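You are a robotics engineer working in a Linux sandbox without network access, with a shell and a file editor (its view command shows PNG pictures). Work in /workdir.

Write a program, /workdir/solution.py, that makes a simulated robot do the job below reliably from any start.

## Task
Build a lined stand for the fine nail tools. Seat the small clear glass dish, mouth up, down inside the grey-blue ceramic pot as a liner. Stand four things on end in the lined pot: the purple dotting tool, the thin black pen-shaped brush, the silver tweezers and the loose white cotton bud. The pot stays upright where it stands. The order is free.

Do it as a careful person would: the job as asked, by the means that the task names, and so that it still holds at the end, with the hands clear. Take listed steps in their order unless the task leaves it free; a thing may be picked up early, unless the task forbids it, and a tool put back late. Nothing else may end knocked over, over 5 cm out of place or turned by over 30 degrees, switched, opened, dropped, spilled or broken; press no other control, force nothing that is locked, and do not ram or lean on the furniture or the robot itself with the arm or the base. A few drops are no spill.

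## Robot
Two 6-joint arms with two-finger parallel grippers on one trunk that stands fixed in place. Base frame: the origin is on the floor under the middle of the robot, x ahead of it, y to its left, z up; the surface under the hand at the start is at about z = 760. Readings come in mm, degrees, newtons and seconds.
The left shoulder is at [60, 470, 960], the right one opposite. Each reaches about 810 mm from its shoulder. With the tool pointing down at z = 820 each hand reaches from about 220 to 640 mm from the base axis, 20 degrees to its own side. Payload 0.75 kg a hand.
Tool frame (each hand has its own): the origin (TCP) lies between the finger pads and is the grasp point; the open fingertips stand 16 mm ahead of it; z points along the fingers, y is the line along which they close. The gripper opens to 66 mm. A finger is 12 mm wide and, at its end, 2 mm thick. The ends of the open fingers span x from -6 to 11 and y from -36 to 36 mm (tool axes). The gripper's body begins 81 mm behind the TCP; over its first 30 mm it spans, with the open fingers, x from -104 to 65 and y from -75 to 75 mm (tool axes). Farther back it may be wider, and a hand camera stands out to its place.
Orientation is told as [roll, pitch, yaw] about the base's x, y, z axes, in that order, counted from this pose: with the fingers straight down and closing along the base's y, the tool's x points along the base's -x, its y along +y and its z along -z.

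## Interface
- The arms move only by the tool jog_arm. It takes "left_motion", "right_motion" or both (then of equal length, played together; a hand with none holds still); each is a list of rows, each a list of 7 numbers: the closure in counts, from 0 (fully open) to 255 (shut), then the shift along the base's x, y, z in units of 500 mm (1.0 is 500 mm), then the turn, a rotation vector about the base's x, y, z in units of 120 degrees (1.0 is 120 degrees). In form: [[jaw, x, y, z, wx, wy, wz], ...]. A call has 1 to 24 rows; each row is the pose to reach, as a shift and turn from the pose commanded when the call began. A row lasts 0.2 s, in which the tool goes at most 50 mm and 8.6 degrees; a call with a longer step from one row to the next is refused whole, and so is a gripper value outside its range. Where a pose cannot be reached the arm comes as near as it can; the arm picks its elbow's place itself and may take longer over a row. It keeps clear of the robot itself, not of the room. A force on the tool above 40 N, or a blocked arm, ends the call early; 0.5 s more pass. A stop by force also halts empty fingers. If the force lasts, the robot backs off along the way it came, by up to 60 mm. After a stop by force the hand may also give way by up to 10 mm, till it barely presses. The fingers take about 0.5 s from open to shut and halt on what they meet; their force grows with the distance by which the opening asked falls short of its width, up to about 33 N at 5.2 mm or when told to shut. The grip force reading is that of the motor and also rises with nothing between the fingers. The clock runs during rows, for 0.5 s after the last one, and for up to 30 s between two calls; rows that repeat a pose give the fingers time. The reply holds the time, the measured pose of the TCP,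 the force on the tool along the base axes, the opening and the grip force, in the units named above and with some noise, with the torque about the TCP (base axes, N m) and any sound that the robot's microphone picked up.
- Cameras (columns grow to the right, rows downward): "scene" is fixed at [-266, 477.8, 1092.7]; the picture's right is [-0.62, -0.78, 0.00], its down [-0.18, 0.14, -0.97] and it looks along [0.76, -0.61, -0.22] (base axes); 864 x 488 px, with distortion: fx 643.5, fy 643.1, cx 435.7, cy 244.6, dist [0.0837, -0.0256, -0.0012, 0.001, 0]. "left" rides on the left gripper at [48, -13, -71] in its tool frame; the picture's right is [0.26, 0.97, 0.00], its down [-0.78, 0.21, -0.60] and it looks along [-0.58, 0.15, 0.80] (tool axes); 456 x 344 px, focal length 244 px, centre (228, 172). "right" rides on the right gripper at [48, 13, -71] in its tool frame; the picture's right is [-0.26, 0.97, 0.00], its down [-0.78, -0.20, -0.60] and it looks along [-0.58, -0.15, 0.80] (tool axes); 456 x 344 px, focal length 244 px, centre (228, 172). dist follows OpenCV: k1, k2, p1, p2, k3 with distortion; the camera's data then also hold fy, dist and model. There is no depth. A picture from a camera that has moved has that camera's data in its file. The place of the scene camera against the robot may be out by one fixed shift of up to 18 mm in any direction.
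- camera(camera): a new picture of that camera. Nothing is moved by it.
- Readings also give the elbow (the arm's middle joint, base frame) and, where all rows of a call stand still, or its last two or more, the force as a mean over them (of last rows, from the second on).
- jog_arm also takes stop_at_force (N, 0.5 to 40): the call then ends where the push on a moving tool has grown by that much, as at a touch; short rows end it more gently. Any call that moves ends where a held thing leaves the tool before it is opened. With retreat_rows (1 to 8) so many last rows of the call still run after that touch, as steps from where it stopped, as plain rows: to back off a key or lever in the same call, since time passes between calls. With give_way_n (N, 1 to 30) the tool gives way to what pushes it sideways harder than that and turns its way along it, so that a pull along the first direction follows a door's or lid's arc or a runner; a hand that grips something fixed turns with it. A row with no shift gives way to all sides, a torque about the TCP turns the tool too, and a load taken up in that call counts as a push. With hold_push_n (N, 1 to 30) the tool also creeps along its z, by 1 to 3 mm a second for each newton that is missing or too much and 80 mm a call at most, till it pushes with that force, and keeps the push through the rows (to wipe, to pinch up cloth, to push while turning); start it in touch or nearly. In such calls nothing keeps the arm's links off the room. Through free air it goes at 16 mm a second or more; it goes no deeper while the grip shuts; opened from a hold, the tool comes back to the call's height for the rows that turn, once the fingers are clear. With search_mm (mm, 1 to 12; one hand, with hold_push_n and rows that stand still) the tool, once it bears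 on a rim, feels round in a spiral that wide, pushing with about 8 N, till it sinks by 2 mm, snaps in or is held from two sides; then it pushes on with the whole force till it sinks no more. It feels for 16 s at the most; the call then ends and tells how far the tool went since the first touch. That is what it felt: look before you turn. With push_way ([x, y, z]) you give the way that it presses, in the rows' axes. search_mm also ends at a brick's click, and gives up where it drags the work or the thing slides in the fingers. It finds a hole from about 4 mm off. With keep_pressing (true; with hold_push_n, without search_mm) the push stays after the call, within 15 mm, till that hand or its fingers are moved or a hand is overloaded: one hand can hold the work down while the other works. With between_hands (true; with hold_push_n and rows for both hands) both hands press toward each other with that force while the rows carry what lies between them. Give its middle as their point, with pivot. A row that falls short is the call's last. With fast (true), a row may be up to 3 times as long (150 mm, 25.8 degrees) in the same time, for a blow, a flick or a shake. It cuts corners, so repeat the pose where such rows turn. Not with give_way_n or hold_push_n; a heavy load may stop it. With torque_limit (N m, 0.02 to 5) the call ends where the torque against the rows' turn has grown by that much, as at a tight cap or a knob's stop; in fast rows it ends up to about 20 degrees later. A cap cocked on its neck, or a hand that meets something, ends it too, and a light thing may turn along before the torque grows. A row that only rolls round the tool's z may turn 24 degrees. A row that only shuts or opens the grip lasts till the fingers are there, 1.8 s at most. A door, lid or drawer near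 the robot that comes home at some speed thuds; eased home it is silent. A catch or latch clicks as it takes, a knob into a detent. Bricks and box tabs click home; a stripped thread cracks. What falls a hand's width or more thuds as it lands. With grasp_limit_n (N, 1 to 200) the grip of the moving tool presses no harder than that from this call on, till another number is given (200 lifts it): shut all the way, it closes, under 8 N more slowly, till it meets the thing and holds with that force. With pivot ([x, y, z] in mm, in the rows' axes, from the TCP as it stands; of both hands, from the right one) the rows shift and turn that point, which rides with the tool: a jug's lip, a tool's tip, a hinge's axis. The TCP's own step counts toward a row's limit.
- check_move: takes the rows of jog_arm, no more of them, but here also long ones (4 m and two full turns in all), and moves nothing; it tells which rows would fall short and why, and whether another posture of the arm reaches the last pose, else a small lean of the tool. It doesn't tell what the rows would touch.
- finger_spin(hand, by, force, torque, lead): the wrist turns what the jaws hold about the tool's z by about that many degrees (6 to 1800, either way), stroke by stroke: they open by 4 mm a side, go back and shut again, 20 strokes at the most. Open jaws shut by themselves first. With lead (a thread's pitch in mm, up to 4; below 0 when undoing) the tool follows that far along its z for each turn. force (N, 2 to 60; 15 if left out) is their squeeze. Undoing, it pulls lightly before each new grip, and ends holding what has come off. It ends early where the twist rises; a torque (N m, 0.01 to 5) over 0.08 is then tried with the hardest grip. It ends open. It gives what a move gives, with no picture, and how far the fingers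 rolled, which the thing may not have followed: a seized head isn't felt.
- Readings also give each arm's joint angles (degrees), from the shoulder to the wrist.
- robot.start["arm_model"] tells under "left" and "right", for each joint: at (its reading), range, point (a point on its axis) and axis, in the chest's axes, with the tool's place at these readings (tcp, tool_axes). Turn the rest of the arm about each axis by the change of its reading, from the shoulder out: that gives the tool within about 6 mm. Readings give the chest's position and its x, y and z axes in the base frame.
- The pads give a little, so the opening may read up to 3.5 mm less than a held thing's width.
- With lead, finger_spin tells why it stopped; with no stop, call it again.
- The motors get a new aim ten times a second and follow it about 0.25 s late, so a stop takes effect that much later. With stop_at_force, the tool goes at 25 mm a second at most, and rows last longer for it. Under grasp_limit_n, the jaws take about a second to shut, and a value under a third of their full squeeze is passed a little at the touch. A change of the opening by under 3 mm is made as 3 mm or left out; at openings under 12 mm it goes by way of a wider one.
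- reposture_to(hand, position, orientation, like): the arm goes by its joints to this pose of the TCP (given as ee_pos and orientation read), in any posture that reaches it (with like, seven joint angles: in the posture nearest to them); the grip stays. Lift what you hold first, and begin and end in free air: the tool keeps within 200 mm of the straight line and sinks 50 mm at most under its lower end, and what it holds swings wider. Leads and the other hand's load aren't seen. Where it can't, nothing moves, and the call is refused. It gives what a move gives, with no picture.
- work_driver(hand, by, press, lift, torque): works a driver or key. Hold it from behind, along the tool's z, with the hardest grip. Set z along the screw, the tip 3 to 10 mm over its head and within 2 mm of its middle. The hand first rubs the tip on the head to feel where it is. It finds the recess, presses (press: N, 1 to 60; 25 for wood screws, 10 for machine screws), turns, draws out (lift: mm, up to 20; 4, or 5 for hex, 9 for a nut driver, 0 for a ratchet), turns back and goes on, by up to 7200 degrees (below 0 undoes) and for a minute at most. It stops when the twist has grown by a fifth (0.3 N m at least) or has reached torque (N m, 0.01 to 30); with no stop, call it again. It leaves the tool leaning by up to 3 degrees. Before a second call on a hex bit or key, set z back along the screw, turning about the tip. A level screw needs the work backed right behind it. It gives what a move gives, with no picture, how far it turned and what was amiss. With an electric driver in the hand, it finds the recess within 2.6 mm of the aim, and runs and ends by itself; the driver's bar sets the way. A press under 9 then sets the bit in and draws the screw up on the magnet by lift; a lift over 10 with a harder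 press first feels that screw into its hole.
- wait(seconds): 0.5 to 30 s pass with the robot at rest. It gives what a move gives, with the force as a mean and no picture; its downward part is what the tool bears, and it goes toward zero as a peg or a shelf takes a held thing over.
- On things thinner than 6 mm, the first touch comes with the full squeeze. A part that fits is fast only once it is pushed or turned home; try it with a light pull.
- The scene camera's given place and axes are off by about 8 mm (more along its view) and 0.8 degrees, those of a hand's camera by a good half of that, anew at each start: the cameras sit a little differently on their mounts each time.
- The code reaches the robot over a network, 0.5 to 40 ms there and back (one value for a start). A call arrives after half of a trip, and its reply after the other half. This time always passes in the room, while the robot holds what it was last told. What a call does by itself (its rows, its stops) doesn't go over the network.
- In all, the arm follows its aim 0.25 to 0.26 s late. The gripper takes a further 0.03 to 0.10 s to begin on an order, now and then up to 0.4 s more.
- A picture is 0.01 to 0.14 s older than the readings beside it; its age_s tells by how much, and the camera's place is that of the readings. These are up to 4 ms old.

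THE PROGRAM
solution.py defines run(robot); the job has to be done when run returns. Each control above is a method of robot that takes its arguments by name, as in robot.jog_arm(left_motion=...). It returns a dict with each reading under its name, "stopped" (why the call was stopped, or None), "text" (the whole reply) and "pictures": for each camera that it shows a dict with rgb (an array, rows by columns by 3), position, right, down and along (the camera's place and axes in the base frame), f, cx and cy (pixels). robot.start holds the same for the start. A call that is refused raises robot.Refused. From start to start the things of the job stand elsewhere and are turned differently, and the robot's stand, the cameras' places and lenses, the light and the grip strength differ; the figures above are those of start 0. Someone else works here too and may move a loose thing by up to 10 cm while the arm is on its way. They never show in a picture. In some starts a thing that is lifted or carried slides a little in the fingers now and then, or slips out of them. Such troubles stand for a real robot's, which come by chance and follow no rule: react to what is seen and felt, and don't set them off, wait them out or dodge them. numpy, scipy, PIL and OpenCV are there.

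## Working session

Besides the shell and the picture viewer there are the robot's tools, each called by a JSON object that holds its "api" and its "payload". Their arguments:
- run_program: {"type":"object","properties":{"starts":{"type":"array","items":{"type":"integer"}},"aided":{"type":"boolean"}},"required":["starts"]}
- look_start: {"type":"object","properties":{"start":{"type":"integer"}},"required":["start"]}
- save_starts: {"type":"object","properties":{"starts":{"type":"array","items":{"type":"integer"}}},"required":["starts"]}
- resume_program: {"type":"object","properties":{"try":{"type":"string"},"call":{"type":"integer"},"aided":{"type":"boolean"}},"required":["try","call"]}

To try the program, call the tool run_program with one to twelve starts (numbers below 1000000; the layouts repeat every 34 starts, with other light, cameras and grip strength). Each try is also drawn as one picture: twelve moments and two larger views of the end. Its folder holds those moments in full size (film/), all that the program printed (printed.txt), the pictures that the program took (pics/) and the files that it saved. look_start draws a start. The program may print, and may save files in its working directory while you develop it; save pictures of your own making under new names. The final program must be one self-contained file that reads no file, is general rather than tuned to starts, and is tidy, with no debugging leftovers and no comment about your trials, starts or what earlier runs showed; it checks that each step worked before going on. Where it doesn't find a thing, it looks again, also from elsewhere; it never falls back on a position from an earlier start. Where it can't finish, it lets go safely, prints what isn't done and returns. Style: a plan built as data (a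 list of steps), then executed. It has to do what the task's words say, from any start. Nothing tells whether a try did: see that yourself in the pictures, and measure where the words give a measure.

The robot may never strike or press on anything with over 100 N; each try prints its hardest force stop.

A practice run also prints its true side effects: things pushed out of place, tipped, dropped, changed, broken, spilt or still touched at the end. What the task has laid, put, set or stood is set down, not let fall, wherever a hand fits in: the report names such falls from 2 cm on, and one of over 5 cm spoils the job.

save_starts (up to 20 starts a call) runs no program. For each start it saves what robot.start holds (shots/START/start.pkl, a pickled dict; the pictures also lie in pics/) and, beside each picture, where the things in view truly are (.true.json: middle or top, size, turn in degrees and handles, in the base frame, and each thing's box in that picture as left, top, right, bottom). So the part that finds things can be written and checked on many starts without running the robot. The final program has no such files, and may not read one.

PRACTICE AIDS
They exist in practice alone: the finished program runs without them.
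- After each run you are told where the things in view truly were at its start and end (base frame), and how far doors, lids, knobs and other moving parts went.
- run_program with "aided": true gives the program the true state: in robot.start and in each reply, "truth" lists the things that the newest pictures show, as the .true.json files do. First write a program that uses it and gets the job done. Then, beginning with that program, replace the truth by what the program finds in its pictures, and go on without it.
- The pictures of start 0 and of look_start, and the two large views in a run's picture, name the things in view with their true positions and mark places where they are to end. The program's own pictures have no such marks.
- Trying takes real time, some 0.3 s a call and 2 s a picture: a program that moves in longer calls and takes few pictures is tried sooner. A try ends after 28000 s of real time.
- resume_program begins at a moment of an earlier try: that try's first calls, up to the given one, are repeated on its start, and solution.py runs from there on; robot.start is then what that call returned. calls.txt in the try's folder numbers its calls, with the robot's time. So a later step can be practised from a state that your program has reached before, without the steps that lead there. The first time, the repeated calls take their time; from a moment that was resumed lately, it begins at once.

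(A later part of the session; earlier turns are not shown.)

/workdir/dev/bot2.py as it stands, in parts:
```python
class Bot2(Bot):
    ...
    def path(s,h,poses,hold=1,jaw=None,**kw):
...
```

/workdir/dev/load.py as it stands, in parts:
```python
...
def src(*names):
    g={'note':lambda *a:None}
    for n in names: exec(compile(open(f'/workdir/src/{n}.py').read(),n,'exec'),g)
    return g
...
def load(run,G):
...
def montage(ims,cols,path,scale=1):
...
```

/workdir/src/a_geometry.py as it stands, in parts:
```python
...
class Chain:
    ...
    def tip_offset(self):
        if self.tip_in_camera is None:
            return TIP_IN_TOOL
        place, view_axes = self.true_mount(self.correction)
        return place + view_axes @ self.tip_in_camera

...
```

```bash
cd /workdir && cat src/e_dish.py src/e_plan.py src/e_watch.py
```

```text
# ------------------------------------------------------------------------------------------
# How the dish sits, in the fingers and in the pot
# ------------------------------------------------------------------------------------------
def seen_in_pot(view, points, pot):
    """Which points are not behind the pot's wall."""
    rays = view.origin - points
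    at_rim = points + rays * (RIM - points[..., 2:]) / rays[..., 2:]
    return (points[..., 2] > RIM) | (np.linalg.norm(at_rim[..., :2] - pot[:2], axis=-1) < POT.bore - 0.5)


def dish_scores(views, feet, frames, pot=None):
    """For each pose of the dish, how well the pictures' edges follow its circles."""
    radial = circle([0, 0], 1, 0) @ np.swapaxes(frames, 1, 2)
    round_about = np.cross(frames[:, None, :, 2], radial)
    agreement, evidence = 0.0, 10.0
    for view in views:
        shade = blur(view.shade, 0.8)
        slope = (cv2.Scharr(shade, -1, 1, 0) + 1j * cv2.Scharr(shade, -1, 0, 1)) / 32
        edges = slope ** 2 / (np.abs(slope) ** 2 + 0.01 ** 2)
        edges = blur(np.dstack([edges.real, edges.imag]).astype(np.float32), 1.0)
        for radius, level, share in DISH.circles:
            points = feet[:, None] + level * frames[:, None, :, 2] + radius * radial
            course = (view.project(points + round_about) - view.project(points)) @ [1, 1j]
            weight = share * view.shows(points) * (1 if pot is None else seen_in_pot(view, points, pot))
            agreement = agreement - np.sum(weight * (view.sample(edges, points) @ [1, 1j] * course.conj() / course).real, axis=1)
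            evidence = evidence + weight.sum(axis=1)
    return agreement / evidence


def measure_pinch(grasp, view, pose):
    """The grasp as the holding hand's picture shows it, and a score."""
    guesses = np.array(list(itertools.product(range(-45, 46, 3), range(-6, 7), (-1, 0, 1), range(-8, 9))))
    frames = pose[1] @ Rotation.from_euler("y", guesses[:, :1], degrees=True).as_matrix() @ grasp.axes.T
    feet = pose[0] + guesses[:, 1:] @ pose[1].T - frames @ grasp.tip
    scores = dish_scores([view], feet, frames) - np.abs(guesses) @ [0.001, 0.003, 0.003, 0.003]
    best = np.argmax(scores)
    note("pinch", guesses[best], scores[best], scores[np.abs(guesses).sum(axis=1) == 0][0])
    return Grasp(DISH, grasp.arm, (pose[0] - feet[best]) @ frames[best], frames[best].T @ pose[1],
                 grasp.opening, grasp.cost), scores[best]


def measure_liner(pot, views):
    """The dish on the pot's floor: the middle of its foot, its axis, and a score."""
    leans = [np.zeros(3)] + [tilt * heading(angle) for tilt in (14, 22, 30, 38, 46, 56, 70, 82) for angle in range(0, 360, 15)]
    shifts = plane_grid((-8, -8), (9, 9), 0).reshape(-1, 3)
    feet, frames = [], []
    for frame in map(turn, leans):
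        body = dish_outline() @ frame.T
        middle = at_height((body.max(axis=0) + body.min(axis=0)) / 2, body[:, 2].min())
        for shift in shifts - middle:
            if np.linalg.norm((body + shift)[:, :2], axis=1).max() < POT.bore + 2:
                feet.append(at_height(pot, POT_FLOOR) + shift)
                frames.append(frame)
    scores = dish_scores(views, np.array(feet), np.array(frames), pot)
    best = np.argmax(scores)
    note("lean", len(feet), scores[np.array(frames)[:, 2, 2] > 0.999].max(), scores[np.array(frames)[:, 2, 2] < 0.95].max())
    return feet[best], frames[best][:, 2], scores[best]
# ------------------------------------------------------------------------------------------
# What is known of the table, and which poses suit it
# ------------------------------------------------------------------------------------------
RIM = TABLE + POT.height
POT_FLOOR = TABLE + 6.0
LINER_FLOOR = POT_FLOOR + 6.5
CLUTTER_HEIGHT = TABLE + 72.0      # of the tallest things beside the work strip
WALL_SLOPE = 8.0                   # of the dish
DISH_FOOT = 17.0                   # radius
PINCH_DEPTH = 9.0
LEAN = 10.0                        # of a rod when it is let go, away from the robot
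HOVER = RIM + 18.0
HARDEST = 55.0                     # the highest cost of a pose at the pot that is still taken


def dish_outline():
    return np.vstack([circle([0, 0], DISH.radius, DISH.height), circle([0, 0], DISH_FOOT, 0)])


def vessel_points(vessel, middle):
    return np.vstack([circle(middle, vessel.radius, middle[2] + way * vessel.height / 2) for way in (-1, 1)])


def thing_points(thing, spot):
    return vessel_points(thing, spot.middle) if isinstance(thing, Vessel) else rod_line(thing, spot)


def is_there(thing, spot, view):
    if thing is DISH:
        seen = find_vessel(DISH, [view], around(spot, 8))
        return seen.score >= DISH.least_score and np.linalg.norm(seen.middle - spot.middle) < 4
    return rod_presence(thing, spot, view) > 0.45


class Table:
    """Where the things lie, which of them are in the pot, and what else is in the way."""

    def __init__(self):
        self.spots = {}
        self.wanted = [DISH, *RODS]     # what is not yet known to be in the pot
        self.inside = []                # what was let go in it
        self.moves = collections.Counter()   # how often each thing was put down again
        self.liner_offset = np.zeros(3)
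        self.front = np.inf                  # the least x at which anything was seen to lie
        self.patterned = None
        self.to_clutter = None

    @property
    def pot(self):
        return self.spots[POT].middle

    @property
    def standing(self):
        return [thing for thing in self.inside if thing in RODS]

    @property
    def pot_top(self):
        return max([RIM] + [LINER_FLOOR + rod.length for rod in self.standing])

    @property
    def height(self):
        """The level above which an arm may travel freely."""
        return 20 + max(CLUTTER_HEIGHT, self.pot_top)

    def hidden(self):
        """The pot and what stands in it, which cover a part of the table in any picture."""
        spread = (self.pot_top - RIM) / 2
        top = circle(self.pot + [spread / 2, 0, 0], POT.radius + spread / 2, self.pot_top)
        return [np.vstack([vessel_points(POT, self.pot), top])]

    def read(self, views):
        """Notes afresh where everything is, from pictures of the whole table."""
        self.spots = {}
        for vessel in (POT, DISH):
            if vessel in (POT, *self.wanted):
                spot = find_vessel(vessel, views, WORK_AREA, self.hidden() if vessel is DISH else ())
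                note(vessel.name, spot.middle, spot.score)
                if spot.score >= vessel.least_score:
                    self.spots[vessel] = spot
                elif vessel is POT:
                    raise Trouble("the pot was not found")
        contrast = contrast_map(views, WORK_AREA, self.hidden())
        if self.patterned is None:
            self.patterned = patterned(contrast)
        contrast[self.patterned > 0] = 0
        self.spots.update(find_rods([rod for rod in RODS if rod in self.wanted], contrast, WORK_AREA[0]))
        self.front = min(self.front, *(thing_points(*entry)[:, 0].min() for entry in self.spots.items()))
        free = 1 - (busy(contrast) | self.patterned)
        for vessel in {POT, DISH} & set(self.spots):
            cv2.circle(free, np.round(self.spots[vessel].middle[:2] - WORK_AREA[0]).astype(int).tolist(),
                       int(vessel.radius + 15), 1, -1)
        self.to_clutter = cv2.distanceTransform(free, cv2.DIST_L2, 5)

    def find(self, thing, view, believed):
        """Where one picture shows the thing, near the place at which it is believed to be."""
        area = around(believed, 150)
        if thing is DISH:
            for area in (around(believed, 8), area):
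                spot = find_vessel(DISH, [view], area, self.hidden())
                if spot.score >= DISH.least_score:
                    return Spot(spot.middle, believed.angle, spot.score)
            return None
        contrast = contrast_map([view], area, self.hidden())
        contrast[look_up(self.patterned, WORK_AREA[0], plane_grid(*area, TABLE), 0) > 0] = 0
        for other in set(RODS) & set(self.spots) - {thing}:
            blank(contrast, other, self.spots[other], area[0])
        spot = find_rods([rod for rod in RODS if rod in self.wanted], contrast, area[0]).get(thing)
        if spot and not thing.point and heading(spot.angle) @ heading(believed.angle) < 0:
            spot.angle += 180
        return spot

    def crowding(self, points, skip=None):
        """A cost that grows as these points come near to anything but `skip`."""
        def gap(sideways, top):
            return np.hypot(np.maximum(sideways, 0), np.maximum(points[:, 2] - top, 0)).min()

        cost = 0.4 * max(10 - gap(look_up(self.to_clutter, WORK_AREA[0], points), CLUTTER_HEIGHT), 0)
        for thing, spot in self.spots.items():
            if thing is skip:
                continue
            if isinstance(thing, Vessel):
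                sideways = np.linalg.norm(points[:, :2] - spot.middle[:2], axis=1) - thing.radius
                cost += 0.4 * max(9 - gap(sideways, TABLE + thing.height), 0) ** 2
            else:
                sideways = cdist(points[:, :2], rod_line(thing, spot, 40)[:, :2]).min(axis=1)
                cost += 0.6 * max(5 - gap(sideways - thing.thickness / 2, TABLE + thing.thickness), 0) ** 2
        return cost + self.crowding_of_pot(points)

    def crowding_of_pot(self, points):
        """The same for the rods that stand in the pot, and for the robot's own stand."""
        tops = [self.pot + (LINER_FLOOR - self.pot[2]) * UP + rod.length * about_y(26) @ UP
                for rod in self.standing]
        stems = [np.linspace(at_height(self.pot + [23, 0, 0], RIM), top, 8) for top in tops]
        cost = 0.5 * max(25 - cdist(points, np.vstack(stems)).min(), 0) if stems else 0.0
        return cost + 50 * np.any((points[:, 0] < 205) & (points[:, 2] < 845))


@dataclass
class Grasp:
    """A hand's pose on a thing that lies at the origin with its head along x."""
    thing: object
    arm: Arm
    tip: np.ndarray
    axes: np.ndarray
    opening: float
    cost: float

    def pose(self, spot):
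        swing = about_z(spot.angle)
        return at_height(spot.middle, TABLE) + swing @ self.tip, swing @ self.axes

    def in_hand(self, points):
        return (points - self.tip) @ self.axes


def strain(arm, poses):
    """A cost for poses near the arm's limits; infinite where one is out of reach."""
    ease = min(arm.chain.ease(arm.chain.solve(*pose)) for pose in poses)
    return np.inf if ease < 0 else 0.04 * max(14 - ease, 0) ** 2


def dish_grasps(arm):
    """Pinches of the wall, with the pads along its slope."""
    for side, pitch, yaw in itertools.product((1, -1), (0, 10, -10, 20, -20), range(0, 360, 15)):
        wall = (DISH.radius + DISH.bore) / 2 - PINCH_DEPTH * np.tan(np.radians(WALL_SLOPE))
        tip = at_height(wall * heading(yaw + 90 * side), DISH.height - PINCH_DEPTH)
        yield Grasp(DISH, arm, tip, hand_axes(yaw, pitch, side * WALL_SLOPE), 16.0, 0.5 * abs(pitch))


def rod_grasps(rod, arm):
    """Grips across the rod at table level, with the camera toward the end that goes down."""
    pitches = (12, 6, 18, 0) if rod is BUD else (20, 12, 4, 28)
    for (rank, hold), (order, pitch), roll, slack, yaw in itertools.product(
            enumerate(rod.holds), enumerate(pitches), (0, 10, -10, 20, -20), (14, 8), (0, 180)):
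        axes, opening = hand_axes(yaw, pitch, roll), rod.thickness + slack
        lift = -(hand_points(opening) @ axes[2]).min()
        cost = 1.5 * rank + order + abs(roll) * (0.3 if rod.point else 1.5) + 2 * (slack < 10)
        if yaw and rod is not BUD:
            cost += 100 if rod.point else 5
        yield Grasp(rod, arm, at_height((hold - rod.length / 2) * heading(yaw), lift), axes, opening, cost)


def dish_release(grasp, tilt, swing):
    """The deepest pose, from the middle of the pot's rim, of a dish that leans by the pot's wall."""
    raised = heading(bearing(grasp.tip) + swing)
    frame = turn(tilt * np.cross(raised, UP))
    low_rim = frame @ (at_height(-DISH.radius * raised, DISH.height) - grasp.tip)
    tip, axes = at_height((2 - POT.bore) * raised - low_rim, 0), frame @ grasp.axes
    fingers = tip + np.vstack([finger_points(9, sign, 2.0) for sign in (1, -1)]) @ axes.T
    depth = min(fingers[np.linalg.norm(fingers[:, :2], axis=1) > POT.bore - 1.5, 2].min(),
                RIM - POT_FLOOR - 4 + ((dish_outline() - grasp.tip) @ frame[2]).min())
    return tip - depth * UP, axes


def plan_lining(grasp, table, near=None):
    """The cost of the best pose at which to let the dish go, and that pose."""
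    options = [(np.inf, None)]
    for tilt in (26, 28, 30, 33, 36, 40, 45):
        tip, axes = min((dish_release(grasp, tilt, swing) for swing in range(-50, 51, 10)), key=lambda pose: pose[0][2])
        fall = RIM + tip[2] - POT_FLOOR + (grasp.in_hand(dish_outline()) @ axes[2]).min()
        for yaw in range(0, 360, 15):
            pose = at_height(table.pot, RIM) + about_z(yaw) @ tip, about_z(yaw) @ axes
            cost = strain(grasp.arm, [pose, (at_height(pose[0], RIM + 52), pose[1])])
            cost += 0 if near is None else np.linalg.norm(turn_vector(pose[1] @ near.T)) / 10
            options.append((cost + 1.3 * (tilt - 26) + 1.5 * max(fall - 7, 0), pose))
        if min(option[0] for option in options) < 1.3 * (tilt - 24):
            break
    return min(options, key=lambda option: option[0])


def plan_righting(arm, pot, foot, axis):
    """Poses by which shut fingers reach into a leaning dish and push its raised side to the wall."""
    raised = unit(at_height(-axis, 0))
    edge = (foot + DISH.height * axis - pot) @ raised + DISH.bore * axis[2]
    start = max(edge - 9, -19)
    options = []
    for yaw in range(0, 360, 15):
        poses = [(at_height(pot + out * raised, RIM + height),
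                  turn(1.3 * out * np.cross(raised, UP)) @ hand_axes(bearing(raised) + yaw))
                 for out, height in ((start, 25), (start, -28), (19, -28), (10, -22), (10, 25))]
        options.append((strain(arm, poses) + 4 * abs(np.sin(np.radians(2 * yaw))), poses))
    return min(options, key=lambda option: option[0])


@dataclass
class Held:
    """A rod in the hand frame: its foot, and the way from there to its head."""
    foot: np.ndarray
    way: np.ndarray

    @classmethod
    def by(cls, grasp):
        half = grasp.thing.length / 2 * np.sign(grasp.axes[0, 0])
        foot, head = grasp.in_hand(np.array([[half, 0, 0], [-half, 0, 0]]) + grasp.thing.thickness / 2 * UP)
        return cls(foot, unit(head - foot))

    def pose(self, foot, yaw):
        """The hand's pose that stands the rod on this point, with the fingers pointing along yaw."""
        slope = np.degrees(np.arctan2(-self.way[2], -self.way[0]))
        axes = about_y(LEAN) @ hand_axes(yaw, slope - 90)
        return foot - axes @ self.foot, axes


def standing_poses(rod, held, table, yaw):
    """Poses on a rod's way into the pot: beside it, over it, and down in it."""
    seat = table.pot + table.liner_offset + [*rod.seat, 0]
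    tip, axes = held.pose(at_height(seat, LINER_FLOOR + 7), yaw)
    fingers = tip + hand_points(20) @ axes.T
    across = np.abs(np.linalg.norm(fingers[:, :2] - table.pot[:2], axis=1) - POT.bore - 2) < 8
    tip = tip + max(RIM + 5 - fingers[across, 2].min(initial=np.inf), 0) * UP
    over = held.pose(at_height(seat, RIM + 32), yaw)[0]
    return (over - 45 * heading(yaw), axes), (over, axes), (tip, axes)


def plan_standing(arm, rod, held, table, yaws=range(-105, 106, 15)):
    """The cost of the best bearing from which to stand a rod in the pot, and that bearing."""
    options = [(np.inf, None)]
    for yaw in yaws:
        poses = standing_poses(rod, held, table, yaw)
        tip, axes = poses[-1]
        cost = strain(arm, poses + ((tip - 45 * axes[:, 2], axes),))
        if cost < np.inf:
            cost += table.crowding(tip + hand_points(20) @ axes.T, POT)
            options.append((cost + abs(yaw - 60 * arm.chain.side) / 30, yaw))
    return min(options, key=lambda option: option[0])


def plan_grasp(thing, spot, arms, table):
    """The best grasp, and whether its arm can then take the thing straight to the pot."""
    options = []
    for arm in arms:
        for grasp in dish_grasps(arm) if thing is DISH else rod_grasps(thing, arm):
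            tip, axes = grasp.pose(spot)
            grasp.cost += strain(arm, [(tip, axes), (at_height(tip, HOVER), axes)])
            if grasp.cost < np.inf:
                grasp.cost += table.crowding(tip + hand_points(grasp.opening) @ axes.T, thing)
                options.append(grasp)
    best = np.inf, None, False
    onward, detour = {}, 30 * (1 + table.moves[thing])
    for grasp in sorted(options, key=lambda option: option.cost):
        if grasp.cost >= best[0]:
            break
        kind = grasp.arm, *np.round(grasp.axes[2], 2)
        if kind not in onward:
            onward[kind] = (plan_lining(grasp, table) if thing is DISH
                            else plan_standing(grasp.arm, thing, Held.by(grasp), table))[0]
        direct = onward[kind] < min(detour, HARDEST) and grasp.cost < 100
        cost = grasp.cost + onward[kind] if direct else grasp.cost % 100 + detour
        if cost < best[0]:
            best = cost, grasp, direct
    if best[1] is None:
        raise Trouble(f"no hand can reach the {thing.name}")
    return best[1:]


def plan_put_down(grasp, arms, table):
    """A free place for what is held, if possible one from which it can be taken to the pot."""
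    arm, thing = grasp.arm, grasp.thing
    level = TABLE + (thing.height if thing is DISH else thing.thickness) / 2
    options = []
    for x, y, angle in itertools.product(range(300, 560, 25), range(-75, 126, 25), range(0, 360, 30)):
        spot = Spot(np.array([x, y, level]), angle, 1.0)
        tip, axes = grasp.pose(spot)
        cost = strain(arm, [(tip, axes), (at_height(tip, HOVER), axes)])
        if cost < np.inf and thing_points(thing, spot)[:, 0].min() > table.front - 5:
            room = [circle(point, 25, TABLE)[::2] for point in thing_points(thing, spot)[::5]]
            cost += table.crowding(np.vstack([*room, tip + hand_points(20) @ axes.T]))
            options.append((cost + np.hypot(x - table.front - 30, y) / 20, spot))
    if not options:
        raise Trouble(f"there is no place to put the {thing.name} down")
    options.sort(key=lambda option: option[0])
    tried = set()
    for cost, spot in options:
        kind = (*spot.middle,) if thing is DISH else spot.angle
        if cost < options[0][0] + 12 and kind not in tried:
            tried.add(kind)
            if plan_grasp(thing, spot, arms, table)[1]:
                return spot
    return options[0][1]


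def watching_pose(arm, target, yaw, slope, distance):
    """The hand's pose at which its camera looks along yaw, `slope` degrees down, at the target."""
    axes = hand_axes(yaw, slope - 66)
    camera = target - distance * about_z(yaw) @ about_y(slope)[:, 0]
    return camera - axes @ (arm.chain.mount[0] - TIP_IN_TOOL), axes


def plan_watching(arm, target, yaw, slope, nearest, table, other=None):
    """A post for one hand's camera, about as asked, clear of the other arm's outline."""
    least, best = np.inf, None
    for swing, steeper, distance in itertools.product(range(-135, 136, 15), (0, -10, 10, -20, -30, -40),
                                                      range(nearest, 420, 30)):
        cost = (swing / 25) ** 2 + (steeper / 10) ** 2 + distance / 30
        if slope + steeper < 10 or cost > least:
            continue
        pose = watching_pose(arm, target, yaw + swing, slope + steeper, distance)
        cost += strain(arm, [pose])
        q = arm.chain.solve(*pose)
        if cost > least or cost == np.inf or arm.lowest(q) < table.height - 10:
            continue
        way = np.linspace(arm.chain.solve(*arm.rest_pose), q, 5)[2:]
        gap = np.inf if other is None else min(cdist(arm.chain.outline(step), other).min() for step in way)
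        cost += max(80 - gap, 0) / 5
        if gap > 40 and cost < least:
            least, best = cost, pose
    if best is None:
        raise Trouble(f"the {arm.name} camera cannot be brought to look at {np.round(target)}")
    return best
# ------------------------------------------------------------------------------------------
# Watching one hand's work with the other hand's camera
# ------------------------------------------------------------------------------------------
def change_map(view, other):
    """For each pixel, from 0 to 1, how surely two pictures from one post differ there."""
    pixels = np.dstack(np.meshgrid(*map(np.arange, view.shade.shape[::-1])))
    points = view.origin + 300 * view.rays(pixels) @ view.axes.T
    new = blur(view.rgb + np.float32(8), 0.7)
    old = other.sample(blur(other.rgb + np.float32(8), 0.7), points, cv2.INTER_CUBIC)
    light = cv2.medianBlur(np.clip(128 * new / old + 0.5, 0, 255).astype(np.uint8), 31) / np.float32(128)
    size = np.sum((new - old * light) ** 2, axis=2)
    edges = cv2.morphologyEx(old.mean(axis=2), cv2.MORPH_GRADIENT, np.ones((3, 3)))
    return size / (size + 8 * np.median(size[view.free > 0]) + (0.4 * edges) ** 2)


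def line_evidence(view, change, lines, width, hidden):
    """For each point of these lines, how far a changed stripe of this width runs through it."""
    side = np.cross(lines[:, -1:] - lines[:, :1], lines - view.origin)
    side /= np.linalg.norm(side, axis=-1, keepdims=True)

    def mean(offsets):
        return np.mean([view.sample(change, lines + offset * side) for offset in offsets], axis=0)

    stripe = mean((-width / 4, 0, width / 4)) - mean((-width / 2 - 3, width / 2 + 3))
    return (stripe - 0.22) * view.shows(lines, hidden)


def measure_held(rod, held, views, poses):
    """How the rod sits in the hand, from two pictures with the hand at two poses; and a score."""
    hold = -held.foot @ held.way
    grip = held.foot + hold * held.way
    along = np.arange(8.0, rod.length)
    guesses = list(itertools.product(np.arange(-48, 49, 1.5), range(-6, 7)))
    ways = np.array([about_y(swing) @ held.way for swing, _ in guesses])
    starts = grip + np.cross(ways, [0, 1, 0]) * np.array(guesses)[:, 1:]
    lines = starts[:, None] - along[:, None] * ways[:, None]
    hidden = [part for tip, axes in poses for part in finger_parts(tip, axes, rod.thickness)]
    evidence = sum(line_evidence(view, change_map(view, other), tip + lines @ axes.T, rod.thickness, hidden)
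                   for view, other, (tip, axes) in zip(views, views[::-1], poses))
    scores = np.cumsum(evidence, axis=1) - 0.12 * np.abs(along - hold) - (np.abs(guesses) @ [0.04, 0.3])[:, None]
    line, end = np.unravel_index(np.argmax(scores), scores.shape)
    return Held(lines[line, end], ways[line]), scores[line, end]


def standing_score(rod, pot, view, earlier, hidden):
    """How clearly the picture shows a rod that leans in the pot and that the earlier ones lack."""
    lines = []
    for angle, out, aside in itertools.product(range(0, 360, 5), (-10, -3, 4, 11), (-6, 0, 6)):
        foot = at_height(pot, LINER_FLOOR) + out * heading(angle) + aside * heading(angle + 90)
        for reach in (POT.bore - rod.thickness / 2, POT.bore - 10):
            way = unit(at_height(pot, RIM) + reach * heading(angle) - foot)
            lines.append(foot + np.arange(20, rod.length - rod.point / 2)[:, None] * way)
    lines = np.array(lines)
    change = np.min([change_map(view, other) for other in earlier], axis=0)
    return (line_evidence(view, change, lines, rod.thickness, hidden) * seen_in_pot(view, lines, pot)).sum(axis=1).max()
```

```bash
cd /workdir && cat src/f_job.py dev/rec.py; cat dev/build.sh dev/ed.py dev/load.py dev/sm.py
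```

```text
# ------------------------------------------------------------------------------------------
# The steps of the job
# ------------------------------------------------------------------------------------------
# Poses of the left hand from which to take pictures, mirrored for the right one:
# x, y, z, yaw, pitch, roll.
OVERVIEWS = [(270, 200, 990, 0, 5, 0), (260, 60, 980, 0, 5, 0), (370, 130, 980, 0, 10, 0),
             (390, 40, 930, 10, -12, 0), (460, 170, 950, 60, -5, 0), (490, 130, 930, 125, -10, 0)]
SLANTED_VIEWS = [(470, 120, 930, -10, -35, 0), (480, 60, 930, 75, -40, 0), (400, 260, 930, -30, 0, 25)]
EMPTY = 0.35        # shut fingers that read less may hold nothing


class Job:
    def __init__(self, robot):
        reply = dict(robot.start)
        self.arms = [Arm(robot, "left", reply), Arm(robot, "right", reply)]
        self.table = Table()
        self.grasp = None       # by which a thing is being held
        self.shifts = itertools.cycle([(0, 0), (15, 25), (-10, -20)])
        self.swings = itertools.cycle([25, -25, 45, -45])

    def other(self, arm):
        return self.arms[arm is self.arms[0]]

    def travel(self, arm, tip, axes):
        arm.travel(tip, axes, self.table.height)

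    def park(self, arm):
        if np.linalg.norm(arm.pose[0] - arm.rest_pose[0]) > 30:
            self.travel(arm, *arm.rest_pose)

    # Looking
    def look_at(self, arm, target, yaw, slope, nearest, other=None):
        self.travel(arm, *plan_watching(arm, target, yaw, slope, nearest, self.table, other))
        arm.grip(FULL_OPENING)
        return arm.look_still()

    def tour(self, poses):
        """Each hand's pictures from these poses, which are shifted a little every time."""
        forward, outward = next(self.shifts)
        views = {}
        for arm in self.arms:
            self.park(self.other(arm))
            arm.grip(FULL_OPENING)
            side, views[arm] = arm.chain.side, []
            for x, y, z, yaw, pitch, roll in poses:
                self.travel(arm, (x + forward, -side * (y + outward), z), hand_axes(side * yaw, pitch, side * roll))
                views[arm].append(arm.look_still())
        return views

    def survey(self):
        """Calibrates both arms on the patterned mat, and notes where everything lies."""
        tours = self.tour(OVERVIEWS + SLANTED_VIEWS)
        views = sum(tours.values(), [])
        for arm, own in tours.items():
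            arm.chain.tip_in_camera = find_fingertips(own)
        for view in views:
            view.place()
        pairs = flat_matches(views)
        note("pairs", len(pairs))
        if len(pairs) < 15 or fit_corrections([arm.chain for arm in self.arms], views, pairs) > 0.6:
            raise Trouble("the pictures of the table do not agree")
        self.table.read(views)
        note("survey", [(thing.name, round(spot.score, 2)) for thing, spot in self.table.spots.items()])

    def search(self):
        note("SEARCH")
        self.table.read(sum(self.tour(OVERVIEWS).values(), []))

    def approach(self, thing):
        """Brings a hand just over the thing; two close looks must show it where it was believed to be."""
        for attempt in range(8):
            if not {thing, POT} <= set(self.table.spots):
                self.search()
            believed = self.table.spots.pop(thing, None)
            if believed is None:
                raise Trouble(f"the {thing.name} was not found")
            grasp, direct = plan_grasp(thing, believed, self.arms, self.table)
            note("plan", thing.name, grasp.arm.name, grasp.cost, direct, grasp.tip, grasp.axes[2], grasp.opening)
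            arm = grasp.arm
            self.park(self.other(arm))
            yaw = bearing(-grasp.pose(believed)[1][:, 0]) + (next(self.swings) if attempt else 0)
            view = self.look_at(arm, believed.middle, yaw, 75, 180)
            seen = self.table.find(thing, view, believed)
            mark("close", thing=thing.name, middle=believed.middle, angle=believed.angle)
            note("seen", seen and seen.score, seen and seen.gap(believed))
            if seen is None:
                continue
            self.table.spots[thing] = seen
            if seen.gap(believed) < 8:
                tip, axes = grasp.pose(seen)
                arm.grip(grasp.opening)
                self.travel(arm, tip + 28 * UP, axes)
                view = arm.look_still()
                mark("hover", thing=thing.name, middle=seen.middle, angle=seen.angle)
                if is_there(thing, seen, view):
                    return grasp, direct
                note("GONE")
        raise Trouble(f"the {thing.name} could not be made out")

    # Taking and putting down
    def check_grip(self):
        if self.grasp.arm.opening < self.grasp.thing.grip[0]:
            raise Trouble(f"the {self.grasp.thing.name} is not in the fingers as it should be")

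    def let_go(self, opening):
        arm, self.grasp = self.grasp.arm, None
        arm.load = np.zeros((0, 3))
        arm.grip(opening)

    def pick(self, thing):
        grasp, direct = self.approach(thing)
        arm, spot = grasp.arm, self.table.spots[thing]
        tip, axes = grasp.pose(spot)
        if thing is DISH:
            arm.lower(tip, axes, (16, 8))
            arm.settle(tip, axes)
        else:
            arm.touch_down(tip, axes)
        note("down", arm.pose[0] - tip, arm.reply[arm.name + "_ft_force"])
        arm.grip(0)
        note("gripped", arm.opening, arm.reply[arm.name + "_gripper_force"], arm.pose[0] - tip, arm.reply[arm.name + "_ft_force"])
        peek(arm)
        if not thing.grip[0] < arm.opening < thing.grip[1]:
            raise Trouble(f"the fingers did not close on the {thing.name} as they should")
        self.grasp, arm.load = grasp, (thing_points(thing, self.table.spots.pop(thing)) - tip) @ axes
        arm.slide(tip + 30 * UP, axes, step=10)
        peek(arm)
        self.check_grip()
        return direct

    def put_down(self):
        grasp, arm = self.grasp, self.grasp.arm
        self.table.moves[grasp.thing] += 1
        spot = plan_put_down(grasp, self.arms, self.table)
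        note("put down", spot.middle, spot.angle)
        tip, axes = grasp.pose(spot)
        self.park(self.other(arm))
        self.travel(arm, tip + 30 * UP, axes)
        arm.touch_down(tip, axes)
        self.let_go(grasp.opening)
        self.table.spots[grasp.thing] = spot
        arm.slide(tip + 40 * UP, axes, step=10)

    def fetch(self, thing):
        """Takes the thing up, by way of another place where it can't go straight to the pot."""
        for _ in range(3):
            if self.pick(thing):
                return self.grasp
            self.put_down()
        raise Trouble(f"no hand can take the {thing.name} to the pot")

    def recover(self):
        """Sets down what is held and brings both hands clear."""
        for arm in self.arms:
            arm.forget_command()
        if self.grasp and "left the tool" in (self.grasp.arm.reply.get("stopped") or ""):
            self.let_go(10)
        if self.grasp:
            self.put_down()
        for arm in self.arms:
            if arm.jaw == 255:
                arm.grip(arm.opening + 8)
        for arm in sorted(self.arms, key=lambda one: -one.pose[0][2]):
            self.park(arm)

    # Working at the pot
    def watch_pot(self, poses, level, yaw, slope):
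        """Posts the free hand's camera on the pot; tells whether it stands where it was."""
        holder = self.grasp.arm
        outline = np.vstack([holder.chain.outline(holder.chain.solve(*pose)) for pose in poses])
        believed, views = self.table.spots[POT], []
        for swing, steeper in ((0, 0), (30, 15), (-30, 25)):
            views.append(self.look_at(self.other(holder), at_height(believed.middle, level), yaw + swing,
                                      slope + steeper, 220, outline))
            seen = find_vessel(POT, views, around(believed, 130))
            mark("pot", middle=believed.middle)
            note("pot", seen.middle - believed.middle, seen.score)
            if seen.gap(believed) < 7:
                return True
        if seen.score < POT.least_score:
            raise Trouble("the pot is not to be seen")
        self.table.spots[POT] = seen
        self.park(self.other(holder))
        return False

    def make_sure_gone(self, thing):
        """For a thing that was let go in the pot but can't be made out in there."""
        self.search()
        if thing in self.table.spots:
            self.table.inside.remove(thing)
            raise Trouble(f"the {thing.name} is on the table, not in the pot")
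        print(f"The {thing.name} is hard to see in the pot, but it is nowhere on the table.")

    def line(self):
        """Puts the dish into the pot, and sets it right until it is seen to sit flat."""
        if DISH not in self.table.inside:
            self.lower_dish()
        for _ in range(4):
            foot, axis, score = self.look_into_pot()
            if score < 0.45:
                self.make_sure_gone(DISH)
            if axis[2] > 0.99:
                self.table.liner_offset = at_height(foot - self.table.pot, 0)
                self.table.wanted.remove(DISH)
                return
            self.right_dish(foot, axis)
        raise Trouble("the glass dish does not sit flat in the pot")

    def lower_dish(self):
        """Takes the dish, tilted, as deep into the pot as the fingers go, and lets it settle."""
        arm = self.fetch(DISH).arm
        for _ in range(3):
            tip, axes = self.release_for_dish()
            above = at_height(tip, RIM + 52)
            beside = above + 90 * unit(at_height(arm.chain.shoulder - above, 0))
            self.travel(arm, beside, axes)
            if self.watch_pot([(point, axes) for point in (beside, above, tip)], RIM, -50 * arm.chain.side, 45):
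                break
        else:
            raise Trouble("the pot does not keep its place")
        arm.slide(above, axes)
        self.check_grip()
        grasp, score = measure_pinch(self.grasp, arm.look(), arm.pose)
        mark("pinch")
        if score > 0.2:
            self.grasp = grasp
            tip, axes = self.release_for_dish(axes)
        arm.lower(tip, axes, RIM - tip[2] + np.array([48, 40, 32, 22, 8, -6]))
        arm.settle(tip, axes)
        note("in", arm.pose[0] - tip, tip[2] - RIM, arm.opening)
        peek(arm)
        self.check_grip()
        if arm.pose[0][2] > tip[2] + 6:
            raise Trouble("the glass dish does not go into the pot")
        self.table.inside.append(DISH)
        self.let_go(9)
        arm.slide(at_height(tip, RIM + 52), axes, step=6)

    def release_for_dish(self, near=None):
        cost, pose = plan_lining(self.grasp, self.table, near)
        if cost > HARDEST + 10:
            raise Trouble("the glass dish cannot be taken into the pot as it is held")
        return pose

    def look_into_pot(self):
        arm = min(self.arms, key=lambda one: np.linalg.norm(self.table.pot - one.chain.shoulder))
        self.park(self.other(arm))
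        yaw = bearing(self.table.pot - arm.chain.shoulder)
        views = [self.look_at(arm, at_height(self.table.pot, RIM - 30), yaw + swing, 80, 170) for swing in (-40, 40)]
        pot = find_vessel(POT, views, around(self.table.spots[POT], 100))
        mark("liner", middle=self.table.pot)
        if pot.score < POT.least_score:
            self.search()
            raise Trouble("the pot was not to be seen")
        foot, axis, score = measure_liner(pot.middle, views)
        note("liner", pot.middle - self.table.pot, pot.score, foot - pot.middle, score, np.degrees(np.arccos(axis[2])))
        self.table.spots[POT] = pot
        return foot, axis, score

    def right_dish(self, foot, axis):
        plans = {arm: plan_righting(arm, self.table.pot, foot, axis) for arm in self.arms}
        arm = min(plans, key=lambda one: plans[one][0])
        cost, (over, start, *push) = plans[arm]
        if cost == np.inf:
            raise Trouble("no hand can reach the leaning dish")
        note("RIGHT", arm.name, cost)
        self.park(self.other(arm))
        arm.grip(0)
        self.travel(arm, *over)
        arm.lower(*start, (40, 25, 10))
        for pose in push:
            arm.slide(*pose, step=4)
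            note("push", arm.pose[0] - pose[0], arm.reply[arm.name + "_ft_force"])
            peek(arm)

    def stand(self, rod):
        if rod in self.table.inside or not self.lower_rod(rod):
            self.make_sure_gone(rod)
        self.table.wanted.remove(rod)

    def lower_rod(self, rod):
        """Turns the rod upright and sets it into the liner; tells whether it is seen to stand."""
        arm, held = self.fetch(rod).arm, Held.by(self.grasp)
        watcher = self.other(arm)
        for _ in range(3):
            yaw = self.bearing_for(rod, held)
            poses = standing_poses(rod, held, self.table, yaw)
            self.travel(arm, *poses[0])
            if self.watch_pot(poses, RIM + 45, yaw - 90 * arm.chain.side, 30):
                break
        else:
            raise Trouble("the pot does not keep its place")
        for _ in range(3):
            views, places = [], []
            for pose in poses[:2]:
                arm.slide(*pose)
                views.append(watcher.look())
                places.append(arm.pose)
            self.check_grip()
            seen, score = measure_held(rod, held, views, places)
            mark("held", thing=rod.name, arm=arm.name, foot=held.foot, way=held.way)
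            note("held", yaw, seen.foot - held.foot, np.degrees(np.arcsin(np.cross(held.way, seen.way)[1])), score, arm.opening)
            if score < 8:
                if arm.opening < EMPTY:
                    raise Trouble(f"the {rod.name} is not to be seen in the fingers")
                break
            moved, held = np.linalg.norm(seen.foot - held.foot), seen
            yaw = self.bearing_for(rod, held, (yaw - 15, yaw, yaw + 15)) if moved > 8 else yaw
            poses = standing_poses(rod, held, self.table, yaw)
            if moved < 8:
                break
        else:
            raise Trouble(f"the {rod.name} does not keep still in the fingers")
        beside, over, (tip, axes) = poses
        if (tip + axes @ held.foot)[2] > LINER_FLOOR + 25:
            raise Trouble(f"the {rod.name} is held too short to be set down")
        arm.slide(over[0], axes)
        arm.lower(tip, axes, (over[0][2] - tip[2] - 18, 30, 10))
        note("in", arm.pose[0] - tip, tip[2] + (axes @ held.foot)[2], arm.opening)
        peek(watcher)
        self.check_grip()
        self.table.inside.append(rod)
        self.let_go(18)
        arm.slide(tip - 45 * axes[:, 2] + 18 * UP, axes, step=8)
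        arm.slide(*places[0])
        after = watcher.look()
        score = standing_score(rod, self.table.pot, after, views, finger_parts(*arm.pose, 20))
        mark("stands", thing=rod.name, arm=arm.name, middle=self.table.pot)
        note("stands", score)
        self.park(watcher)
        return score > 5

    def bearing_for(self, rod, held, *yaws):
        cost, yaw = plan_standing(self.grasp.arm, rod, held, self.table, *yaws)
        if cost > HARDEST + 10:
            raise Trouble(f"the {rod.name} cannot be brought upright over the pot")
        return yaw


# What each step is to achieve, how, and whether the later steps depend on it.
PLAN = [
    ("look over the table", Job.survey, (), True),
    ("seat the glass dish in the pot", Job.line, (), True),
    ("stand the cotton bud in the pot", Job.stand, (BUD,), False),
    ("stand the tweezers in the pot", Job.stand, (TWEEZERS,), False),
    ("stand the brush in the pot", Job.stand, (BRUSH,), False),
    ("stand the dotting tool in the pot", Job.stand, (DOTTER,), False),
]
ATTEMPTS = 5


def run(robot):
    job = Job(robot)

    def attempt(action, *things):
        try:
            action(job, *things)
            return True
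        except (Trouble, robot.Refused) as trouble:
            print(f"Trouble: {trouble}")
            return False

    def recover():
        return any(attempt(Job.recover) for _ in range(3))

    left = []
    for number, (aim, action, things, needed) in enumerate(PLAN):
        done = attempt(action, *things)
        for _ in range(ATTEMPTS - 1):
            done = done or (recover() and attempt(action, *things))
        keep(job)
        if not done:
            left.append(aim)
            if not recover() or needed:
                left += [step[0] for step in PLAN[number + 1:]]
                break
    recover()
    print("Not done: " + "; ".join(left) if left else "Done: the lined pot holds all four things.")


# ---- practice only: records every call for offline replay
class _Recorder:
    def __init__(self, robot):
        self._r, self.start, self.Refused, self.calls = robot, robot.start, robot.Refused, []
    def __getattr__(self, name):
        def call(**kw):
            reply = getattr(self._r, name)(**kw)
            keep = {k: v for k, v in reply.items() if k not in ('pictures',)}
            keep['pictures'] = {c: dict(p) for c, p in reply['pictures'].items()} if name == 'camera' else {}
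            self.calls.append((name, kw, keep))
            return reply
        return call
DBG = {'marks': []}
def note(*a):
    def f(x):
        if isinstance(x, np.ndarray): return str(np.round(x, 2 if np.abs(x).max() <= 1 else 1).tolist())
        if isinstance(x, (float, np.floating)): return f'{x:.2f}'
        return str(x)
    print('#%d' % len(DBG['rec'].calls), *map(f, a))
def mark(kind, **kw): DBG['marks'].append((kind, len(DBG['rec'].calls) - 1, kw))
def peek(arm): arm.look()
def keep(job): DBG['chains'] = [(a.chain.correction, a.chain.mount, a.chain.tip_in_camera) for a in job.arms]
_run = run
def run(robot):
    import pickle, sys, traceback, io, contextlib
    rec = _Recorder(robot)
    out = io.StringIO()
    DBG['rec'] = rec
    try:
        with contextlib.redirect_stdout(out):
            _run(rec)
    except Exception:
        out.write(traceback.format_exc())
        print('CRASH', traceback.format_exc()[-400:])
    finally:
        del DBG['rec']
        start = {k: v for k, v in robot.start.items() if k != 'pictures'}
        start['pictures'] = {c: dict(p) for c, p in robot.start['pictures'].items()}
        pickle.dump((start, rec.calls, globals().get('DBG')), open('rec.pkl', 'wb'))
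        open('log.txt', 'w').write(out.getvalue())
        print('\n'.join(l for l in out.getvalue().splitlines() if not l.startswith('#'))[-700:])
cd /workdir && cat src/a_geometry.py src/b_arm.py src/c_calib.py src/d_find.py src/e_*.py src/f_job.py dev/rec.py > solution.py && python3 -c "import solution"
def sub(path, a, b):
    s=open(path).read(); assert s.count(a)==1, (path, a, s.count(a)); open(path,'w').write(s.replace(a,b))
def between(path, a, b, new):
    s=open(path).read(); i=s.index(a); j=s.index(b,i); open(path,'w').write(s[:i]+new+s[j:])
A,B,C,D,P,W,E,F=('src/'+n+'.py' for n in 'a_geometry b_arm c_calib d_find e_plan e_watch e_dish f_job'.split())
"""offline helpers"""
import pickle,glob,sys,os
import numpy as np, cv2
def src(*names):
    g={'note':lambda *a:None}
    for n in names: exec(compile(open(f'/workdir/src/{n}.py').read(),n,'exec'),g)
    return g
class Fake:
    def __init__(s,start): s.start=start
def load(run,G):
    start,calls,dbg=pickle.load(open(f'{run}/rec.pkl','rb'))
    fake=Fake(start)
    arms={n:G['Arm'](fake,n,start) for n in ('left','right')}
    views=[];last=start
    for k,(name,kw,r) in enumerate(calls):
        if name=='camera':
            a=arms[kw['camera']]; a.reply=last
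            fake.camera=lambda camera,r=r:r
            v=a.look(); v.truth={t['name']:t for t in r.get('truth',[])}; v.name=a.name; v.k=k
            v.qs={}
            for n,b in arms.items():
                b.reply=last; v.qs[n]=(b.q,b.opening)
            views.append(v)
        elif 'left_ee_pos' in r: last=r
    if dbg and 'chains' in dbg:
        for a,(c,m,t) in zip(arms.values(),dbg['chains']):
            a.chain.correction=c; a.chain.tip_in_camera=t
        for v in views: v.place()
    return arms,views,dbg,calls,start
def truth(views):
    T={}
    for v in views:
        for k,t in v.truth.items(): T.setdefault(k,t)
    return T
def montage(ims,cols,path,scale=1):
    h=max(i.shape[0] for i in ims); w=max(i.shape[1] for i in ims)
    rows=(len(ims)+cols-1)//cols
    M=np.zeros((rows*h,cols*w,3),np.uint8)
    for k,i in enumerate(ims):
        if i.ndim==2: i=np.dstack([i]*3)
        M[k//cols*h:k//cols*h+i.shape[0],k%cols*w:k%cols*w+i.shape[1]]=i
    if scale!=1: M=cv2.resize(M,None,fx=scale,fy=scale,interpolation=cv2.INTER_AREA if scale<1 else cv2.INTER_CUBIC)
    cv2.imwrite(path,M[...,::-1])
def ring(c,r,z,n=60):
    a=np.linspace(0,2*np.pi,n); return np.c_[c[0]+r*np.cos(a),c[1]+r*np.sin(a),np.full(n,z)]
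def draw(im,v,pts,col,z=1,dots=False):
    p=(v.project(np.asarray(pts,float))+0.5)*z-0.5
    if dots:
        for x in p: cv2.circle(im,tuple(np.round(x*16).astype(int)),16,col,-1,cv2.LINE_AA,4)
    else: cv2.polylines(im,[np.round(p*16).astype(np.int32)],False,col,1,cv2.LINE_AA,4)
"""short summary of runs"""
import sys,re,pickle,numpy as np
N=['tool pot','glass dish','cotton bud','decal tweezers','clean-up brush','dotting tool']
for run in sys.argv[1:]:
    L=open(run+'/log.txt').read().splitlines(); o=[]
    for l in L:
        k,*w=l.split(' ',2) if l.startswith('#') else ('','!',l)
        t=w[0]; r=w[1] if len(w)>1 else ''
        n=[float(x) for x in re.findall(r'-?\d+\.?\d*',r)]
        if t=='!': 
            if not r.startswith('Done'): o.append('<<'+r[:90]+'>>')
        elif t=='plan': o.append(f"\n  {k} {r[:3]} {'L' if ' left ' in r else 'R'}{n[0]:.0f}{'' if 'True' in r else ' relay'}")
        elif t=='seen': o.append('s'+(f'{n[0]:.2f}/{n[1]:.0f}' if n else '-'))
        elif t=='down': o.append(f'd{np.hypot(n[0],n[1]):.1f},{n[2]:.1f},F{n[5]:.0f}')
        elif t=='gripped': o.append(f'g{n[0]:.1f}')
        elif t=='held': o.append(f'h{np.linalg.norm(n[1:4]):.0f}/{n[4]:.0f}°/{n[5]:.0f}')
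        elif t=='in': o.append(f'in{np.hypot(n[0],n[1]):.1f},{n[2]:.1f}@{n[3]:.0f}')
        elif t=='stands': o.append(f'st{n[0]:.0f}')
        elif t=='liner': o.append(f"li{n[3]:.2f},{n[7]:.2f}"+(f",{n[8]:.0f}°" if len(n)>8 else ""))
        elif t=="pinch": o.append("pi"+",".join(f"{x:.0f}" for x in n[:4])+f"/{n[4]:.2f}")
        elif t=='pot' and len(n)==4 and n[2]==0: o.append(f'p{np.hypot(n[0],n[1]):.0f}/{n[3]:.2f}')
        elif t in("GONE","SEARCH","put","RIGHT"): o.append(t)
        elif t=='survey': o.append('sv '+','.join(f'{x:.2f}'[1:] for x in n))
    start,calls,dbg=pickle.load(open(run+'/rec.pkl','rb')); T={}; T0={}
    for c in calls:
        for t in c[2].get('truth',[]) if c[0]=='camera' else []: T[t['name']]=t; T0.setdefault(t['name'],t)
    e=''
    if 'tool pot' in T:
        P=np.array(T['tool pot']['centre'])
        e=f"\n  END pot{np.linalg.norm(P-T0['tool pot']['centre']):.0f} "+' '.join(f"{n[:2]}{np.hypot(*(np.array(T[n]['centre'])-P)[:2]):.0f},{T[n]['centre'][2]:.0f}/{T[n]['tilt']}" for n in N[1:] if n in T)
    print(run[5:],' '.join(o)+e)
```

```bash
cd /workdir && ls runs | head -80 | tr '\n' ' ' && cat > dev/ft.py <<'EOF'
import sys; sys.path.insert(0,'dev')
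from load import *
G=src('a_geometry','b_arm','c_calib','d_find')
ims=[]
for run in sys.argv[1:]:
    arms,views,dbg,calls,start=load(run,G)
    for n,a in arms.items():
        own=[v for v in views if v.name==n][:9]
        greys=[cv2.cvtColor(v.rgb,cv2.COLOR_RGB2GRAY).astype(np.float32) for v in own]
        grey=np.percentile([g/np.percentile(g,80) for g in greys],70,axis=0).astype(np.float32)
        ch=a.chain
        place,axes=ch.mount
        print(run,n,'nominal-mount tip',np.round(place+axes@ch.tip_in_camera-G['TIP_IN_TOOL'],1),'true-mount',np.round(ch.tip_offset()-G['TIP_IN_TOOL'],1),'corr',np.round(ch.correction[12:],1))
        im=np.clip(grey*200,0,255).astype(np.uint8); im=np.dstack([im]*3); im[grey<0.55,0]=120
        ims.append(cv2.resize(im[130:,40:420],None,fx=2,fy=2))
montage(ims,2,'dev/m0.png')
EOF
python3 dev/ft.py runs/013_start23 runs/013_start22
```

```text
003_start26 004_start0 004_start3 004_start6 004_start7 005_start0 005_start3 005_start6 005_start8 006_start1 006_start2 007_start1 007_start12 007_start19 007_start2 008_start1 008_start12 008_start19 008_start2 009_start29 009_start3 009_start31 009_start33 009_start6 009_start8 011_start6 012_start10 012_start11 012_start13 012_start14 012_start15 012_start4 012_start5 012_start9 013_start16 013_start17 013_start18 013_start20 013_start21 013_start22 013_start23 013_start24 runs/013_start23 left nominal-mount tip [ 4.2 -9.3 -2.1] true-mount [ 6.8 -3.9  4.3] corr [ 3.   5.6  6.5  0.1 -0.3  0. ]
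runs/013_start23 right nominal-mount tip [  3.1   0.8 -11.2] true-mount [ 0.6  0.1 -0.4] corr [-2.2 -1.1 11.  -0.3 -0.3 -0. ]
runs/013_start22 left nominal-mount tip [ 0.7 -0.5 -0.2] true-mount [ 0.5  0.6 -0.6] corr [-0.2  1.8 -0.4  0.4 -0.1  0. ]
runs/013_start22 right nominal-mount tip [ 2.7  4.9 -3.3] true-mount [ 0.6  0.4 -0.8] corr [-1.6 -4.2  2.8  0.2 -0.3  0.1]
```

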